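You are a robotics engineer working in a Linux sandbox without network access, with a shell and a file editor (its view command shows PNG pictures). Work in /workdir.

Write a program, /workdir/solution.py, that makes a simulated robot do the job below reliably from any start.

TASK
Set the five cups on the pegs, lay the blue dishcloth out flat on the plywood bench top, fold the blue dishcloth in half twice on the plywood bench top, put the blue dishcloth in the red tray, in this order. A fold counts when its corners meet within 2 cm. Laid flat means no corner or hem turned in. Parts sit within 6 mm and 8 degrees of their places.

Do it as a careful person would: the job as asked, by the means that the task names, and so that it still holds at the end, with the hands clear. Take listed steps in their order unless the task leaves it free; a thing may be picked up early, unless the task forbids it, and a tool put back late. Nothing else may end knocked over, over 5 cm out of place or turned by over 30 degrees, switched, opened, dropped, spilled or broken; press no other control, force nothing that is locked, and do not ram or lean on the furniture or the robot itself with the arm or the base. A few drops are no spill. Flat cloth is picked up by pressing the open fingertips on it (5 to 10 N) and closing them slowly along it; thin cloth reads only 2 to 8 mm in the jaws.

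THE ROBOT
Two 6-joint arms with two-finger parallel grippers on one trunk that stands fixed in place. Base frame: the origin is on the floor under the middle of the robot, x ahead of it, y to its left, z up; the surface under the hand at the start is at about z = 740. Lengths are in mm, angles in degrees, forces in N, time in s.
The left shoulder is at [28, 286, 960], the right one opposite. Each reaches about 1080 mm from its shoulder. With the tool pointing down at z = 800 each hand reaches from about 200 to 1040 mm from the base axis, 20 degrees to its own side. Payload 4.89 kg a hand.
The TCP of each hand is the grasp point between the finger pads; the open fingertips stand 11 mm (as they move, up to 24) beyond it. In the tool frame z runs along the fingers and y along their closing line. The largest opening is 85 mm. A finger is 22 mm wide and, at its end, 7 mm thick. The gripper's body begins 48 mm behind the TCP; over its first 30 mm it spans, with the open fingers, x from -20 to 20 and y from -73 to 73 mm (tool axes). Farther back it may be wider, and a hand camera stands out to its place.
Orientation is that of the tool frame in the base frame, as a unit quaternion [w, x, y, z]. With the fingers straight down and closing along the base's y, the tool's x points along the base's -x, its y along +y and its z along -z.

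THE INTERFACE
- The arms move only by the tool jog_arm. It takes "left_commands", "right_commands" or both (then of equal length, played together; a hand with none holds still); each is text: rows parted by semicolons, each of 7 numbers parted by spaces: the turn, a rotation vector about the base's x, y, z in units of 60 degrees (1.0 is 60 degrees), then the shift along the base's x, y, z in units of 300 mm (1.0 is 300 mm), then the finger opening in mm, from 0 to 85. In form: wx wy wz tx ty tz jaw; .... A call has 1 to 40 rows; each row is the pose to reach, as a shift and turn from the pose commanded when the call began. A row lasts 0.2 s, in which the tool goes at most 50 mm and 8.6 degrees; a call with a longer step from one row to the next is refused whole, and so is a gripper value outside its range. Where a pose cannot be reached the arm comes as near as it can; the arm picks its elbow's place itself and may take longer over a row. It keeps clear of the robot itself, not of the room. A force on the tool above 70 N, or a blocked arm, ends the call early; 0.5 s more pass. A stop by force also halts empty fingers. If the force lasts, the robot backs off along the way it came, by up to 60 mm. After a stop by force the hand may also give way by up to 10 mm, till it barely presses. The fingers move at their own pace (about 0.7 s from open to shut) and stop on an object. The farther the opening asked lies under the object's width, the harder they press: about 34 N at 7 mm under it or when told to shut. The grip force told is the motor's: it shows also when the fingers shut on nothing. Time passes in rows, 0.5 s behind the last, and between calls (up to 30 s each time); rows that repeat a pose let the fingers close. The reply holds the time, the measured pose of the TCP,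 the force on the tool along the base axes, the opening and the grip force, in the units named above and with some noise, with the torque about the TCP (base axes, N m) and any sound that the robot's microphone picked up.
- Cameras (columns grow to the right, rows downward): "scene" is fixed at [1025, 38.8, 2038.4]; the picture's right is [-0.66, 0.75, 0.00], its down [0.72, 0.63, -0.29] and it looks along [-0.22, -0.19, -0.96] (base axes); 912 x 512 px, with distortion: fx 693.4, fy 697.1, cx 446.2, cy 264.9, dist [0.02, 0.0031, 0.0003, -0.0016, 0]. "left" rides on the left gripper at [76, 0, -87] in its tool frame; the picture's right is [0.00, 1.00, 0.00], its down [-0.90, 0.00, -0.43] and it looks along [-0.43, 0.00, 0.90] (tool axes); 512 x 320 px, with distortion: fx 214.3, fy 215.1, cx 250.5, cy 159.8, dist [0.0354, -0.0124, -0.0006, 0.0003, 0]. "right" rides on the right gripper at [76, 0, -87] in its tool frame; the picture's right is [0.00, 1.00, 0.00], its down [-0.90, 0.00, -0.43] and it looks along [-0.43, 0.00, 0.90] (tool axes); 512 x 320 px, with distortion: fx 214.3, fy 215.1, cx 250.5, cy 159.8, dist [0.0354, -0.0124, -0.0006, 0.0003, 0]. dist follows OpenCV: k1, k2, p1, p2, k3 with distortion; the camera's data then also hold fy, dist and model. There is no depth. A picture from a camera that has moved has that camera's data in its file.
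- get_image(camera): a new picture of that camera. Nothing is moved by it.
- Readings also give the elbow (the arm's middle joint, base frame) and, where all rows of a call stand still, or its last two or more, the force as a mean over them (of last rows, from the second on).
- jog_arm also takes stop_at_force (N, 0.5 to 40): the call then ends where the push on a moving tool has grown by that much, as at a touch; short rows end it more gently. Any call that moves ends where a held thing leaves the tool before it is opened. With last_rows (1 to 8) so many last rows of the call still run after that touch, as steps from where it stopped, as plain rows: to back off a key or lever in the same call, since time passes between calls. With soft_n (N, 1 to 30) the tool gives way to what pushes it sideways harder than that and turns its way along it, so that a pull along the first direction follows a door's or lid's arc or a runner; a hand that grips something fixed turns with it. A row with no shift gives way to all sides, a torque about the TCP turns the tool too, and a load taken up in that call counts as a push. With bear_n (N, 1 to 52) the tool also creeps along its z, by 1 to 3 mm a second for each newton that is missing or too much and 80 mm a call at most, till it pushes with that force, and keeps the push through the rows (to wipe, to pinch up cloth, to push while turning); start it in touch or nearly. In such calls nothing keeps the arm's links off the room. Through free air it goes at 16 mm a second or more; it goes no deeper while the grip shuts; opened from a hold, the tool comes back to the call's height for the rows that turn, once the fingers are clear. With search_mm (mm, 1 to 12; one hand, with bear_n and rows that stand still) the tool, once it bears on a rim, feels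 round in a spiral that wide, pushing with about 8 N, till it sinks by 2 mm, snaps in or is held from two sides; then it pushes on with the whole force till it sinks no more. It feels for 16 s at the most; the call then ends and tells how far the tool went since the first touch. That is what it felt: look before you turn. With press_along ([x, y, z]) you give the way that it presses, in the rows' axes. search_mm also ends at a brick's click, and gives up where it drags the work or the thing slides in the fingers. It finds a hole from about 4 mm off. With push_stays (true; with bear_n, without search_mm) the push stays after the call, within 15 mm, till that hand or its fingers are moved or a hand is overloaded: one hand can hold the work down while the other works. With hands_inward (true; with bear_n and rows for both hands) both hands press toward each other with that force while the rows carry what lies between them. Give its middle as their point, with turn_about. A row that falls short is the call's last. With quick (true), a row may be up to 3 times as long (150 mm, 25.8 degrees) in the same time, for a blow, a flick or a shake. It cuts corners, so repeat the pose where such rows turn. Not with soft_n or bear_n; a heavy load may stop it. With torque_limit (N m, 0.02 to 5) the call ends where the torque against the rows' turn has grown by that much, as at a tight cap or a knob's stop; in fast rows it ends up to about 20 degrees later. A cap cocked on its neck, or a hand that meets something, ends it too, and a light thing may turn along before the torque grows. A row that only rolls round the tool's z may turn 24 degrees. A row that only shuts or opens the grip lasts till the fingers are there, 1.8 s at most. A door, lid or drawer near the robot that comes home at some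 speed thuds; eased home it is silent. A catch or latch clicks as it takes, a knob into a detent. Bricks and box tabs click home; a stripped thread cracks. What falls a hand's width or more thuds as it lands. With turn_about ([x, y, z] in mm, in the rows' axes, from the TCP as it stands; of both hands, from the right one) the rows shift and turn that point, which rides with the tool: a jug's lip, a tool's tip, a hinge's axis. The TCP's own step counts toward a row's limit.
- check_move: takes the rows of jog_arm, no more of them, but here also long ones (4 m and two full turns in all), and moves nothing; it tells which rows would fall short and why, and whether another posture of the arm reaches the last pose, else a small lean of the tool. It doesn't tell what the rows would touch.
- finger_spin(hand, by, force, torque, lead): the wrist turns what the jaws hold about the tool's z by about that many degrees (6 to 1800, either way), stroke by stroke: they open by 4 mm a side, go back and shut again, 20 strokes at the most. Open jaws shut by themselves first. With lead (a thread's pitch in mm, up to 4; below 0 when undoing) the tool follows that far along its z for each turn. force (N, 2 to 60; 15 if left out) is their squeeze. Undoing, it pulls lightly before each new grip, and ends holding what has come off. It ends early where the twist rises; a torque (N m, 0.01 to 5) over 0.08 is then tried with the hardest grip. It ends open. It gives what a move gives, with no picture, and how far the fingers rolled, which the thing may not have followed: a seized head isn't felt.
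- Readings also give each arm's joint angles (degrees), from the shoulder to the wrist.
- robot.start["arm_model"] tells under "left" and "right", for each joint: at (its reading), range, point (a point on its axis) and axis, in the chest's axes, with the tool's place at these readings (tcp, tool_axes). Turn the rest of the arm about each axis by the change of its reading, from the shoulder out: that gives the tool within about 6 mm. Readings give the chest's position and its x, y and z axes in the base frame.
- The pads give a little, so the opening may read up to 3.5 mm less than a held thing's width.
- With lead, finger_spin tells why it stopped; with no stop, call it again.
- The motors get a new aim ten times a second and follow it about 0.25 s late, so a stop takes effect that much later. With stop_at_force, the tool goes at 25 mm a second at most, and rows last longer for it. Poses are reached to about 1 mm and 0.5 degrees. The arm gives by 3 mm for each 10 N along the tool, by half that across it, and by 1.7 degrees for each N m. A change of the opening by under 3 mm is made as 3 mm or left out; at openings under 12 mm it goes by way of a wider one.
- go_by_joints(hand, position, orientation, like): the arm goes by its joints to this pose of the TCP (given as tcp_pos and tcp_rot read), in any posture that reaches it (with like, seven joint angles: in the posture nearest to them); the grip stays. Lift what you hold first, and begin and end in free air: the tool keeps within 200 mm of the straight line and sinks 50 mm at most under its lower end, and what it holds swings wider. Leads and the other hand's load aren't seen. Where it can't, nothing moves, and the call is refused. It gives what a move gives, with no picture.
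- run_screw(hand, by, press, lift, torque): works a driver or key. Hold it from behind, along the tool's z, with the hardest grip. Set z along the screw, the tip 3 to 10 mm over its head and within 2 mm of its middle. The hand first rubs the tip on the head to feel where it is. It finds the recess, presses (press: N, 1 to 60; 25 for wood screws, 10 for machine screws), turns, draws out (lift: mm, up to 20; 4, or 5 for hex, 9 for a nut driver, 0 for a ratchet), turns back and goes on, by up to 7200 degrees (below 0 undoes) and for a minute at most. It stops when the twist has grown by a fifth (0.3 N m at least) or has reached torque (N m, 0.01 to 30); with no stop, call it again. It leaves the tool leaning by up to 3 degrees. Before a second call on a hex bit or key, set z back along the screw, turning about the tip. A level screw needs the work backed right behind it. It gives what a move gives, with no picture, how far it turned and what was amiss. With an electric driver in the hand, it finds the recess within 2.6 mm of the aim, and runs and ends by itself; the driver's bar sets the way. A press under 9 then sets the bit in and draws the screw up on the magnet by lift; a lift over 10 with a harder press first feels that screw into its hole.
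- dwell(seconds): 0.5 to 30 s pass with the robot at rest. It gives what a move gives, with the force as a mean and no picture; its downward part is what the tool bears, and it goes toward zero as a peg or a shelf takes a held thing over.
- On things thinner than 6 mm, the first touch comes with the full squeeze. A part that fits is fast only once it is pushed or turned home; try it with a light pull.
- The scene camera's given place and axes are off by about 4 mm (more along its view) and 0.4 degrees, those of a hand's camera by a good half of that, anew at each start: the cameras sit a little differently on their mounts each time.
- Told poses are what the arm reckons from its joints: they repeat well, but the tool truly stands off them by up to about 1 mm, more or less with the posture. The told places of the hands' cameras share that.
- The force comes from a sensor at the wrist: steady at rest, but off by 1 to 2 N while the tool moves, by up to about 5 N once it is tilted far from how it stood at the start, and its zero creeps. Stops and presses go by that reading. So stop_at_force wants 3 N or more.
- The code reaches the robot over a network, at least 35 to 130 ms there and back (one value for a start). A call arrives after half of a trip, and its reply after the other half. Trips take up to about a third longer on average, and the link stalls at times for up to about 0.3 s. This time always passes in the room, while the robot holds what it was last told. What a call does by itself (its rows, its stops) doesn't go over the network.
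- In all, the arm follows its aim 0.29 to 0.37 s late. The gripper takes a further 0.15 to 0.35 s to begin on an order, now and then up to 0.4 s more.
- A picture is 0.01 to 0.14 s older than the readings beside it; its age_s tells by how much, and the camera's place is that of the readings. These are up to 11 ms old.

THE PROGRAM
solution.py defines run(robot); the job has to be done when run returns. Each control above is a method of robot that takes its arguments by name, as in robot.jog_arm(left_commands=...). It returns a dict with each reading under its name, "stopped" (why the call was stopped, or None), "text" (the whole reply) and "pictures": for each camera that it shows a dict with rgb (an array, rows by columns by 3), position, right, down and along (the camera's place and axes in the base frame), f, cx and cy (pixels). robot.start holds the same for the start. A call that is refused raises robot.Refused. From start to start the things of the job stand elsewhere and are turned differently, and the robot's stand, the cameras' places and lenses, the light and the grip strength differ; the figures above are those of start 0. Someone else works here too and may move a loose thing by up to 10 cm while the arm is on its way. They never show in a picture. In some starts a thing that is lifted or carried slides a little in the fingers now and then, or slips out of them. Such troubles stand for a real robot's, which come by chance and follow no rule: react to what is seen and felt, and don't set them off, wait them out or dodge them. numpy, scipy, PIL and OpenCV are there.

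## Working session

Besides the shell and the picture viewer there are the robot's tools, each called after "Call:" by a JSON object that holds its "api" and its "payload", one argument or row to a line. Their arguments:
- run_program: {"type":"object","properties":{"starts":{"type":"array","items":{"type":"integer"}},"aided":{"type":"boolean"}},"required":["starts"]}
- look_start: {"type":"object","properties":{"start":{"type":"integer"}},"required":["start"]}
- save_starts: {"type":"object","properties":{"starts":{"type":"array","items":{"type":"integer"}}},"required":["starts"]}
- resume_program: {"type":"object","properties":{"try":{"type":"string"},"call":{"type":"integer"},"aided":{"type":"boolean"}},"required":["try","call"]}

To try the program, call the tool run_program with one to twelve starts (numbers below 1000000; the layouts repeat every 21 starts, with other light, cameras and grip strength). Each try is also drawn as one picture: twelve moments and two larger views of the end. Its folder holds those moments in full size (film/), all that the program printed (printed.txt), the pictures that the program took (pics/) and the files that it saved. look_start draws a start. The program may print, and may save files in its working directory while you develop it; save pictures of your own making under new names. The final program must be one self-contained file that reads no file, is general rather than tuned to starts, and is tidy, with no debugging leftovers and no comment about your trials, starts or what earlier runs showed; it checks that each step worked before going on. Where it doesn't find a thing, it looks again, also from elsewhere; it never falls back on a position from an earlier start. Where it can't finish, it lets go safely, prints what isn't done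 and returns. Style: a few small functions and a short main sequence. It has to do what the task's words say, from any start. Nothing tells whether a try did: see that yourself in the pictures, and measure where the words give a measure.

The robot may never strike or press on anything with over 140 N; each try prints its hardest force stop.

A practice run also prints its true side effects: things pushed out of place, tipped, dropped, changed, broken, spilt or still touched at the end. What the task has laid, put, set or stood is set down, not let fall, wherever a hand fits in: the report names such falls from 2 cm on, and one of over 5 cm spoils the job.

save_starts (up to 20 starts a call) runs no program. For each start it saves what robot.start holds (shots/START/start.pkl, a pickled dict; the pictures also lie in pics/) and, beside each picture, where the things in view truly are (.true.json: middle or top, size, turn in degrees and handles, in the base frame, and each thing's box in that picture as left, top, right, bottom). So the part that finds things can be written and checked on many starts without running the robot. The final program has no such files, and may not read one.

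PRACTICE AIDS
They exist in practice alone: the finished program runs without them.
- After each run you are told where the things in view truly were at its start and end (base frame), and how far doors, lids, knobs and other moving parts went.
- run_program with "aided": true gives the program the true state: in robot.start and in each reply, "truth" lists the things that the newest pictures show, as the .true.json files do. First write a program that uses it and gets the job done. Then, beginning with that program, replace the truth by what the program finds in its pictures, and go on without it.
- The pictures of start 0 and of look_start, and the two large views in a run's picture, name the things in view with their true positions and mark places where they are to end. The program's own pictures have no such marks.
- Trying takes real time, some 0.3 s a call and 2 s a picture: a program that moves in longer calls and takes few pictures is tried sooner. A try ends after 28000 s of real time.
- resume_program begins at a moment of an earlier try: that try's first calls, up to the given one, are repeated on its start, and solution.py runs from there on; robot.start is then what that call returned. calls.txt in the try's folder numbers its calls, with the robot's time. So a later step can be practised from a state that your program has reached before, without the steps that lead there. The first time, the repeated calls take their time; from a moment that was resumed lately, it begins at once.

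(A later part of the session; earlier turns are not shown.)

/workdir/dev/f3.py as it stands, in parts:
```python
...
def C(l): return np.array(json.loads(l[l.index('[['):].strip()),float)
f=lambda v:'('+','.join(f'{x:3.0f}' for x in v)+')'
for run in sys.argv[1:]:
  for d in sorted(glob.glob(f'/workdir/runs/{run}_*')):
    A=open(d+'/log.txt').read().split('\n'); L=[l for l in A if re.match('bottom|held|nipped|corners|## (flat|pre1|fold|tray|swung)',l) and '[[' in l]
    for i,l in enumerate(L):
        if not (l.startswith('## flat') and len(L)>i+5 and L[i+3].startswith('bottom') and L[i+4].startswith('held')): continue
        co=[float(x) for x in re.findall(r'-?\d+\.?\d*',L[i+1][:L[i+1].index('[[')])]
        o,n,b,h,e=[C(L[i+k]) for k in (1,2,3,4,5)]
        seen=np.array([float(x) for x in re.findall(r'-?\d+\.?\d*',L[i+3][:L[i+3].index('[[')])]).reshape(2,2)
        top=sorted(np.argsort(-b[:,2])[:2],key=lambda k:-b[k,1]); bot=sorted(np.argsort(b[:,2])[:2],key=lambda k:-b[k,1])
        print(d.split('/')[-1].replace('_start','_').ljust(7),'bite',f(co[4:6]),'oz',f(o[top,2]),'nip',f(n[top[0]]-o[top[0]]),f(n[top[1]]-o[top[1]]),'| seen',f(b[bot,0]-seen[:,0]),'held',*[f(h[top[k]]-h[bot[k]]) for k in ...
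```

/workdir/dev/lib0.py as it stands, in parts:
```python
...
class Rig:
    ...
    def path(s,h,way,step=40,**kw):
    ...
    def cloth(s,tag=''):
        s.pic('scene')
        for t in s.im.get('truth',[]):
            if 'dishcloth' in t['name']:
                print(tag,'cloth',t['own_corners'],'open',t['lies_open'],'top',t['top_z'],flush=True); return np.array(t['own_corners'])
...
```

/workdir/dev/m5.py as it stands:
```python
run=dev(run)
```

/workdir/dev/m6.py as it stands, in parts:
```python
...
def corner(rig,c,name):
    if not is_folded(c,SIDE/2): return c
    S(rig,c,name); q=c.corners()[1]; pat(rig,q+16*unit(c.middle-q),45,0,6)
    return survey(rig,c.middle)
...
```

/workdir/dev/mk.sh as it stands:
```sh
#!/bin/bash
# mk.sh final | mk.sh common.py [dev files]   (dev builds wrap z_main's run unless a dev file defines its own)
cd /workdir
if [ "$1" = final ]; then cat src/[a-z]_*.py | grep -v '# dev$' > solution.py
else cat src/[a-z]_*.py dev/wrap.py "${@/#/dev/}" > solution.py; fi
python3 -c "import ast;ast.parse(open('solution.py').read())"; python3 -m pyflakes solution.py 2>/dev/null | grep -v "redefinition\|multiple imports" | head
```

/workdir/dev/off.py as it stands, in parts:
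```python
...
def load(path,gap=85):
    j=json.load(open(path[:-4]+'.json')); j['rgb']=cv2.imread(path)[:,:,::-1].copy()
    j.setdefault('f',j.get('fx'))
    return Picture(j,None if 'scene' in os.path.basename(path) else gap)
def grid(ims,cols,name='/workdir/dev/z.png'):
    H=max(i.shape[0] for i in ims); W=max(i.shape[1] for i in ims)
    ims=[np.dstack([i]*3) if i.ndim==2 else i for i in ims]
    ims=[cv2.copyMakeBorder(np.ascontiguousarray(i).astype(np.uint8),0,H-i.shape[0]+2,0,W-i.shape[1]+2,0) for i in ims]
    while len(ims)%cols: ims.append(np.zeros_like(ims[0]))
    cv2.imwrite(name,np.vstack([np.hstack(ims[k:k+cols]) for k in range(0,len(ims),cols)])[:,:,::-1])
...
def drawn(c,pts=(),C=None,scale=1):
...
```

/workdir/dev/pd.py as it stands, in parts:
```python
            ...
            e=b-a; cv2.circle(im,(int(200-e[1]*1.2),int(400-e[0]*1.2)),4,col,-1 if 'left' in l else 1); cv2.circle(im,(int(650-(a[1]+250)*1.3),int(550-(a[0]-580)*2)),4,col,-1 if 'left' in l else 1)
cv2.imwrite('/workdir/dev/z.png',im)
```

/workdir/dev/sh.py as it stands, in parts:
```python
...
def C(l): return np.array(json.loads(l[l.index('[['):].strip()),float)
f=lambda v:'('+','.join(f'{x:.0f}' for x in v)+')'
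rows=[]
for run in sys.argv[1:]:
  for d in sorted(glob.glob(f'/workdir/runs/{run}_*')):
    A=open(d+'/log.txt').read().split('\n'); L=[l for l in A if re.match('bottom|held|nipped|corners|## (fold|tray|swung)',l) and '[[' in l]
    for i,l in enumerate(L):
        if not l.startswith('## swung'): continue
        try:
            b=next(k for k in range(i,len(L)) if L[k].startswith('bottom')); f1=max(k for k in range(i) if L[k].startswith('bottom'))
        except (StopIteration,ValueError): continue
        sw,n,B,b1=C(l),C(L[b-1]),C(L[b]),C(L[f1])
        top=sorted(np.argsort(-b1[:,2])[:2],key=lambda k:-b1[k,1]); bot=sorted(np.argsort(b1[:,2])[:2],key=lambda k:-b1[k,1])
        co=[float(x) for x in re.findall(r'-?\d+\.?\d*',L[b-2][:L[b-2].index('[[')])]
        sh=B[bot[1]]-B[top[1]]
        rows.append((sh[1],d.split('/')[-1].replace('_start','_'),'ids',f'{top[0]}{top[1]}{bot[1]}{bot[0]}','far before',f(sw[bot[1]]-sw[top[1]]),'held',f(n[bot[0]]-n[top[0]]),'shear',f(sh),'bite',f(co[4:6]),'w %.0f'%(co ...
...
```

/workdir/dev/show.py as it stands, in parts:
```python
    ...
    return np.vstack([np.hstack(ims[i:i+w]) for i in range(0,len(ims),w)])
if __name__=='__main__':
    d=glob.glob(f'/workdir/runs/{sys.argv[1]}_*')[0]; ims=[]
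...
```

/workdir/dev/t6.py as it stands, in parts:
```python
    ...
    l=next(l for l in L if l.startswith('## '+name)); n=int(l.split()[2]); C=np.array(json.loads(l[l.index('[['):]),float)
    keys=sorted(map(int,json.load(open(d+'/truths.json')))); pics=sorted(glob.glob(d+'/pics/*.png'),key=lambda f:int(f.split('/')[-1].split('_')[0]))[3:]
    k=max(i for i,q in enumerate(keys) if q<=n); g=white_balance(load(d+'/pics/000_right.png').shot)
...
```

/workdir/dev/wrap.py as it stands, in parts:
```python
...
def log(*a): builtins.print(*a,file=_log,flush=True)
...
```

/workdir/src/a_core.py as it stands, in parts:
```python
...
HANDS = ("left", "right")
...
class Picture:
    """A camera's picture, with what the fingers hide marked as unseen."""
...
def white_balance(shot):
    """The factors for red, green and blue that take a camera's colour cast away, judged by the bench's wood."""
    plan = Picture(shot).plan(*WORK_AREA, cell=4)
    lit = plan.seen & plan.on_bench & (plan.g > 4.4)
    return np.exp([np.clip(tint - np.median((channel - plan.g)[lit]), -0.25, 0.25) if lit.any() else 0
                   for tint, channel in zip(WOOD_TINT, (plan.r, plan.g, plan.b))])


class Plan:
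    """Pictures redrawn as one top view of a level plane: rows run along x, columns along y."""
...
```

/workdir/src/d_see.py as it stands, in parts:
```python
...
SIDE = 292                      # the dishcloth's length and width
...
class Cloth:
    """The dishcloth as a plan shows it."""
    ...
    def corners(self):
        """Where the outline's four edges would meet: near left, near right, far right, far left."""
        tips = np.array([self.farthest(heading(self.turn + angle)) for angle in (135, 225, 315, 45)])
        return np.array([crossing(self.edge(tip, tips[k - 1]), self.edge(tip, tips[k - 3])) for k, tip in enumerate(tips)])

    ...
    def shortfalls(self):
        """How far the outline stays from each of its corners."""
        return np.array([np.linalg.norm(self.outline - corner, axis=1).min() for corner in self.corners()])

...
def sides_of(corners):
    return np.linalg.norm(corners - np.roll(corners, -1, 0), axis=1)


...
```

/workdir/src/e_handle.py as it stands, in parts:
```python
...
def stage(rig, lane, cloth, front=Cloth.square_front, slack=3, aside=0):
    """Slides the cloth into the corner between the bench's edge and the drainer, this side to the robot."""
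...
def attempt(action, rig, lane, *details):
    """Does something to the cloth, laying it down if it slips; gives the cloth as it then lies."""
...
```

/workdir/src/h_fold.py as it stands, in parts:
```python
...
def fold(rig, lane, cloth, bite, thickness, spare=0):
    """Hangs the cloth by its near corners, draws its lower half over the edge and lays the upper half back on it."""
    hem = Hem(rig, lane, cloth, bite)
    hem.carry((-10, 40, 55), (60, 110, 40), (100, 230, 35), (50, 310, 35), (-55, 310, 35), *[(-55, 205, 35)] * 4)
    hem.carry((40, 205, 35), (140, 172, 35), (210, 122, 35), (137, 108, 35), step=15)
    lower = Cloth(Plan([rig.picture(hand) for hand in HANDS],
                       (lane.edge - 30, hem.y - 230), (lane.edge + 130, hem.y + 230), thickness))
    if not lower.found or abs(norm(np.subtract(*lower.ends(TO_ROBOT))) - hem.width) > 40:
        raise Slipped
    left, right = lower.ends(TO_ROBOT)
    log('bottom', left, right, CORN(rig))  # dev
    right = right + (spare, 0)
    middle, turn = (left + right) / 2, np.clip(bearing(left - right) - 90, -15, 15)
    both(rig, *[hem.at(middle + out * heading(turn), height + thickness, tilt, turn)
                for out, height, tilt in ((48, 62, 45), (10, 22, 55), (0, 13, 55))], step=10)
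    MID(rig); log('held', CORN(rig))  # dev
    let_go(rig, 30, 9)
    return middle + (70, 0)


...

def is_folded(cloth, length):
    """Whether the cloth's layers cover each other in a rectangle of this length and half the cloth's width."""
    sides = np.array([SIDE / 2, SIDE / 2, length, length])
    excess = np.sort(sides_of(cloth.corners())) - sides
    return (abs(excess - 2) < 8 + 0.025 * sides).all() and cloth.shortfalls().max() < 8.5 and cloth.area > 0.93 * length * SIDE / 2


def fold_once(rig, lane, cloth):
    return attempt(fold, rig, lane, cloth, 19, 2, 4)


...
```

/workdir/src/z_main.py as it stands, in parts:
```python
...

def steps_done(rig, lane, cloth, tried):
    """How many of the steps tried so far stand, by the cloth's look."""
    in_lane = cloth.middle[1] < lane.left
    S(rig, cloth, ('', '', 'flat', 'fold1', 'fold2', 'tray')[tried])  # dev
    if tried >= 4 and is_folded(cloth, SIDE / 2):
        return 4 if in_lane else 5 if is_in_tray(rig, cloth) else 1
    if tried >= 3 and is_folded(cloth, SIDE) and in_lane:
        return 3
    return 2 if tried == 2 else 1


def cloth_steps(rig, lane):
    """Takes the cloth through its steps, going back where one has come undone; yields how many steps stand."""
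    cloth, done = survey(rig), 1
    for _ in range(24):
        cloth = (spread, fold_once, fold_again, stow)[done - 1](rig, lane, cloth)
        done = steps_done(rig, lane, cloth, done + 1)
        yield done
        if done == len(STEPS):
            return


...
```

```bash
cd /workdir; python3 dev/sh.py 048 049 051 | cut -c1-150
```

```text
051_80 ids 0321 far before (0,-18,-1) held (-2,-10,3) shear (4,-20,0) bite (13,11) w 146 ['2.7', '2.7']
051_83 ids 0123 far before (-4,-15,-3) held (-2,-6,1) shear (6,-18,0) bite (15,15) w 148 ['2.3', '2.9']
048_3 ids 0321 far before (-3,-5,0) held (1,0,-1) shear (2,-8,0) bite (12,11) w 146 ['2.6', '2.6']
051_72 ids 0321 far before (-4,-6,-4) held (1,-1,-1) shear (2,-7,4) bite (14,11) w 142 ['2.8', '2.4']
051_77 ids 0321 far before (3,-9,-4) held (2,-4,0) shear (-2,-7,2) bite (14,12) w 147 ['3.0', '2.2']
051_65 ids 3210 far before (-3,-25,4) held (-1,-2,0) shear (-3,-6,7) bite (12,10) w 144 ['2.9', '2.9']
048_18 ids 2103 far before (0,-9,-3) held (1,2,-2) shear (0,-5,2) bite (12,9) w 146 ['2.3', '2.3']
051_68 ids 0123 far before (-2,-6,-8) held (-1,1,-1) shear (5,-5,1) bite (12,11) w 145 ['2.4', '2.4']
048_7 ids 0321 far before (1,-4,-7) held (0,-3,0) shear (-1,-4,5) bite (12,11) w 146 ['2.9', '2.3']
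049_46 ids 0123 far before (-4,-6,-7) held (1,-2,0) shear (2,-4,1) bite (14,14) w 144 ['2.3', '2.3']
049_56 ids 0321 far before (0,-9,-14) held (-1,2,-1) shear (3,-4,11) bite (12,11) w 144 ['2.5', '2.8']
051_64 ids 0321 far before (0,-8,-8) held (3,0,-2) shear (-2,-4,6) bite (12,11) w 145 ['2.7', '2.7']
048_5 ids 0321 far before (-1,-4,-2) held (1,3,-2) shear (0,-3,3) bite (13,10) w 142 ['2.8', '2.8']
051_66 ids 0123 far before (-2,-8,0) held (1,-2,-1) shear (1,-3,1) bite (13,10) w 143 ['2.9', '2.3']
048_16 ids 1032 far before (-1,-2,-1) held (20,-5,-6) shear (0,0,2) bite (11,10) w 139 ['3.1', '3.1']
051_74 ids 2103 far before (1,-3,-2) held (2,-2,-1) shear (-1,0,3) bite (15,13) w 140 ['2.4', '2.7']
048_19 ids 0321 far before (2,0,-1) held (3,4,-3) shear (-4,1,2) bite (11,12) w 144 ['2.9', '3.3']
049_51 ids 2301 far before (10,-14,-13) held (1,1,-2) shear (-3,1,10) bite (12,12) w 144 ['2.3', '2.7']
051_70 ids 0321 far before (2,-2,-4) held (4,-4,-1) shear (-2,1,1) bite (12,10) w 146 ['2.8', '2.8']
051_81 ids 3012 far before (5,-10,-14) held (2,-12,3) shear (-7,3,10) bite (14,12) w 145 ['8.5', '2.0']
048_1 ids 1032 far before (0,-18,-3) held (-4,-1,1) shear (-4,4,-1) bite (12,12) w 146 ['2.4', '2.4']
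048_2 ids 2301 far before (0,3,-1) held (2,1,-1) shear (-2,4,1) bite (11,11) w 147 ['3.0', '3.0']
049_53 ids 1230 far before (-1,-5,-1) held (1,-4,-1) shear (-6,6,0) bite (12,10) w 147 ['2.9', '2.3']
049_49 ids 1230 far before (1,-5,-1) held (-1,-3,0) shear (-7,7,1) bite (12,10) w 146 ['2.8', '2.5']
049_54 ids 1230 far before (-5,-4,2) held (-1,-4,0) shear (-4,7,3) bite (12,10) w 145 ['3.0', '3.0']
049_48 ids 1032 far before (-3,-8,3) held (-2,0,0) shear (-6,8,-4) bite (15,11) w 145 ['2.8', '2.4']
048_0 ids 3012 far before (1,9,-1) held (-2,4,-2) shear (-3,10,6) bite (12,11) w 144 ['2.4', '2.4']
049_55 ids 2103 far before (-3,6,-2) held (4,4,-4) shear (-1,10,2) bite (12,11) w 147 ['2.5', '2.9']
051_63 ids 3012 far before (-1,-7,-4) held (-3,-2,0) shear (-9,11,6) bite (13,14) w 144 ['2.9', '2.9']
049_48 ids 3210 far before (0,-1,-2) held (2,-4,-1) shear (-7,12,0) bite (11,11) w 146 ['2.8', '2.8']
049_50 ids 3012 far before (0,-1,-8) held (1,-3,0) shear (-5,13,9) bite (12,11) w 145 ['2.6', '2.3']
049_52 ids 3012 far before (-3,-1,-5) held (-1,0,-1) shear (-7,14,2) bite (11,11) w 145 ['2.7', '2.7']
049_49 ids 3012 far before (3,1,-1) held (3,-6,0) shear (-8,16,4) bite (10,9) w 147 ['2.8', '2.5']
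049_59 ids 3210 far before (-2,3,-2) held (0,1,0) shear (-7,17,1) bite (11,11) w 146 ['2.3', '2.3']
048_18 ids 3012 far before (-3,1,-4) held (-3,4,-1) shear (-14,23,4) bite (11,11) w 142 ['2.9', '2.9']
```

```bash
cd /workdir; cat > dev/t7.py <<'E'
# the lower corners as seen at the fold, against the bench's edge in the same pictures
import sys; sys.path.insert(0,'/workdir/dev'); from off import *
import re
def C(l): return np.array(json.loads(l[l.index('[['):].strip()),float)
def cases(runs):
  for run in runs:
    for d in sorted(glob.glob(f'/workdir/runs/{run}*')):
        A=open(d+'/log.txt').read().split('\n')
        pics=sorted(glob.glob(d+'/pics/*.png'),key=lambda f:int(f.split('/')[-1].split('_')[0]))[3:]
        if not any(l.startswith('edge') for l in A): continue
        edge=float(next(l for l in A if l.startswith('edge')).split()[2]); k=0
        G={h:white_balance(load(d+f'/pics/000_{h}.png').shot) for h in HANDS}; second=False
        for l in A:
            if l.startswith('  p'): k+=1
            if l.startswith('## swung'): second=True
            if l.startswith('## flat'): second=False
            if l.startswith('corners'): co=[float(x) for x in re.findall(r'-?\d+\.?\d*',l[:l.index('[[')])]
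            if l.startswith('bottom'):
                P=[Picture(load(f).shot,2.5,G[h]) for f,h in zip(pics[k-2:k],HANDS)]
                b=C(l); seen=np.array([float(x) for x in re.findall(r'-?\d+\.?\d*',l[:l.index('[[')])]).reshape(2,2)
                bot=sorted(np.argsort(b[:,2])[:2],key=lambda k:-b[k,1])
                yield d.split('/')[-1].replace('_start','_'),second,P,edge,(co[1]+co[3])/2,seen,b[bot]
if __name__=='__main__':
    ims=[]
    for name,second,P,edge,y,seen,b in cases(sys.argv[1:]):
        if second: continue
        pl=Plan(P,(edge-50,y-230),(edge+130,y+230),2); c=Cloth(pl)
        im=drawn(c,seen,b); cv2.line(im,(0,129),(460,129),(255,0,255),1); cv2.putText(im,name,(3,14),0,0.5,(255,255,255),1); ims.append(im)
    grid(ims,3)
E
python3 dev/t7.py 051_start8 051_start77 051_start74 051_start72
```

```text
(no output)
```

View /workdir/dev/z.png

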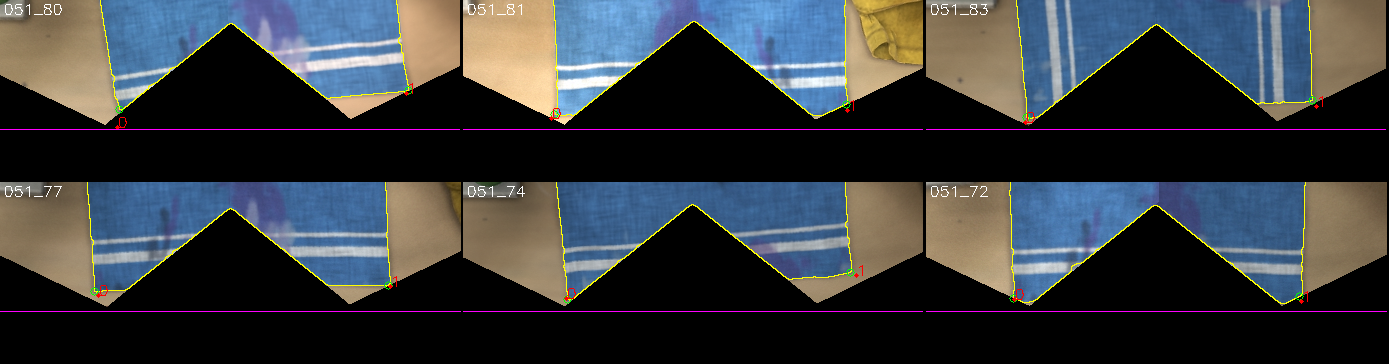

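```bash
cd /workdir; grep -E '^(##|corners|bottom|edge|rack|SLIP)' runs/051_start70/log.txt | cut -c1-190 | head -20; awk '/^## flat/{f=1} f&&/^  j/{print} /^bottom/{exit}' runs/051_start70/log.txt | tail -8 | cut -c1-170
```

```text
rack [ 723.  -210.7   94.8] [ 0. 24.]
edge 578.9 578.5
## near 105 open 0.29 top 54 sides [265 134 128 210] short [39 28 16 23] area 0.29 span 171 [[610,-490,1],[708,-548,12],[750,-532,7],[713,-377,1]]
## near 133 open 0.52 top 36 sides [224 181 242 192] short [ 2  1 16 10] area 0.52 span 259 [[751,-566,13],[630,-530,5],[608,-350,1],[782,-371,4]]
## left 169 open 0.68 top 35 sides [234 263 214 242] short [1 2 3 3] area 0.70 span 310 [[603,-592,1],[838,-561,20],[808,-361,3],[602,-359,7]]
## left 215 open 0.88 top 20 sides [295 288 257 287] short [ 1 19  4  2] area 0.91 span 398 [[613,-351,2],[624,-644,1],[879,-579,4],[904,-361,4]]
## brush 251 open 1.0 top 11 sides [291 291 292 293] short [3 2 4 1] area 1.02 span 412 [[892,-348,6],[595,-351,1],[598,-638,8],[885,-643,1]]
## flat 269 open 1.0 top 9 sides [294 292 293 292] short [4 3 5 2] area 1.01 span 413 [[943,-400,6],[647,-400,1],[648,-689,8],[937,-695,1]]
corners [ 564.1 -403.2  566.9 -696.2] bite [7.7 6.3] [[858,-403,7],[563,-400,-2],[565,-693,-7],[852,-694,1]]
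bottom [ 616.5 -398.7] [ 593.5 -691.7] [[562,-395,-35],[720,-406,120],[720,-688,120],[563,-689,-37]]
## pre1 294 open 0.52 top 16 sides [291 140 302 149] short [5 8 1 1] area 0.50 span 300 [[565,-395,-38],[616,-396,2],[598,-685,10],[563,-689,-39]]
## fold1 304 open 0.51 top 16 sides [289 142 303 149] short [8 9 2 2] area 0.50 span 300 [[571,-396,-39],[615,-396,2],[598,-685,10],[562,-689,-40]]
## face 320 open 0.62 top 16 sides [291 177 302 183] short [1 3 1 2] area 0.64 span 306 [[599,-364,3],[681,-360,3],[687,-651,9],[618,-660,8]]
corners [ 562.1 -362.2  563.9 -656.7] bite [8.7 7.8] [[561,-358,0],[643,-358,3],[632,-649,9],[562,-654,7]]
## brush 353 open 0.98 top 7 sides [290 297 294 295] short [1 3 3 0] area 1.02 span 416 [[589,-360,2],[884,-360,1],[885,-653,1],[590,-654,5]]
## left 369 open 0.98 top 12 sides [278 294 301 295] short [0 1 6 3] area 1.02 span 415 [[635,-327,2],[930,-308,1],[942,-602,1],[647,-612,5]]
## brush 391 open 0.99 top 10 sides [291 295 297 286] short [0 0 0 2] area 1.01 span 415 [[612,-350,2],[904,-352,1],[900,-646,1],[604,-640,5]]
## flat 407 open 1.0 top 10 sides [284 294 295 297] short [1 2 2 4] area 1.02 span 413 [[640,-324,1],[934,-320,1],[938,-611,1],[642,-613,6]]
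corners [ 567.6 -318.5  559.4 -613.7] bite [ 5.9 10.1] [[566,-316,1],[859,-326,1],[853,-616,1],[558,-611,0]]
bottom [ 591.5 -333.1] [ 605.5 -627.1] [[722,-320,122],[587,-333,1],[607,-624,7],[719,-604,121]]
  j281 t=576 l [560.9, -409.4, 770.0] gap=46.4 g=0.0 F=[-1.1, 0.7, 0.7] 
  j281 t=576 r [560.8, -689.7, 770.3] gap=46.4 g=0.0 F=[1.2, 1.2, 2.0] 
  j282 t=578 l [553.8, -402.7, 749.3] gap=1.6 g=33.2 F=[-1.0, 0.6, 2.0] 
  j282 t=578 r [553.3, -697.0, 750.0] gap=1.6 g=33.8 F=[1.7, 2.0, 2.2] 
  j284 t=584 l [521.1, -409.4, 965.3] gap=1.6 g=33.7 F=[-1.0, 0.5, 0.3] 
  j284 t=584 r [520.4, -690.1, 964.0] gap=1.6 g=33.5 F=[1.1, 0.6, 1.1] 
  j285 t=589 l [711.6, -406.9, 864.2] gap=1.6 g=33.9 F=[-1.3, 0.9, 0.7] 
  j285 t=589 r [712.4, -690.0, 868.6] gap=1.6 g=33.8 F=[1.8, 1.3, 1.7] 
```

```bash
cd /workdir; grep -hE '^## flat' runs/04[789]_*/log.txt runs/051_*/log.txt | awk '{printf "%s/%s ", $5,$7}'; echo; python3 - <<'E'
import re
p='src/h_fold.py'; s=open(p).read()
s=s.replace("(210, 122, 35), (137, 108, 35), step=15)","(210, 122, 35), (137, 108, 35), (105, 88, 35), step=15)")
s=s.replace('''def is_folded(cloth, length):
    """Whether the cloth's layers cover each other in a rectangle of this length and half the cloth's width."""
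    sides = np.array([SIDE / 2, SIDE / 2, length, length])
    excess = np.sort(sides_of(cloth.corners())) - sides
    return (abs(excess - 2) < 8 + 0.025 * sides).all() and cloth.shortfalls().max() < 8.5 and cloth.area > 0.93 * length * SIDE / 2
''','''def is_folded(cloth, length, notch=9):
    """Whether the layers cover each other in a rectangle of this length, with no deeper notch at a corner."""
    sides = np.array([SIDE / 2, SIDE / 2, length, length])
    excess = np.sort(sides_of(cloth.corners())) - sides
    return ((abs(excess - 2) < 8 + 0.025 * sides).all() and cloth.shortfalls().max() < notch
            and cloth.area > 0.93 * length * SIDE / 2)
''')
s=s.replace("return attempt(fold, rig, lane, cloth, 19, 2, 4)","return attempt(fold, rig, lane, stage(rig, lane, cloth, slack=4), 19, 2, 4)")
open(p,'w').write(s)
p='src/z_main.py'; s=open(p).read()
s=s.replace("def steps_done(rig, lane, cloth, tried):","def steps_done(rig, lane, cloth, tried, notch):")
s=s.replace("is_folded(cloth, SIDE / 2):","is_folded(cloth, SIDE / 2, notch):").replace("is_folded(cloth, SIDE) and in_lane","is_folded(cloth, SIDE, notch) and in_lane")
s=s.replace("    for _ in range(24):\n","    for notch in np.linspace(6.3, 9, 28):       # the longer it takes, the less fussy about the corners\n").replace("cloth, done + 1)","cloth, done + 1, notch)")
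open(p,'w').write(s)
E
dev/mk.sh common.py m5.py
```

```text
0.98/8 0.96/9 1.0/10 0.98/9 0.98/12 0.98/7 1.0/8 0.99/9 0.97/18 0.99/9 0.97/12 0.99/6 0.98/19 0.98/12 0.98/8 0.95/8 0.98/7 1.0/10 0.99/16 1.0/11 0.98/12 0.99/10 1.0/8 0.98/12 0.98/14 1.0/6 0.99/9 1.0/10 0.99/7 0.97/16 0.99/9 1.0/8 0.99/11 0.98/10 0.98/8 1.0/10 0.99/9 1.0/9 1.0/10 1.0/7 0.98/8 0.99/18 0.98/13 1.0/15 0.99/8 
```

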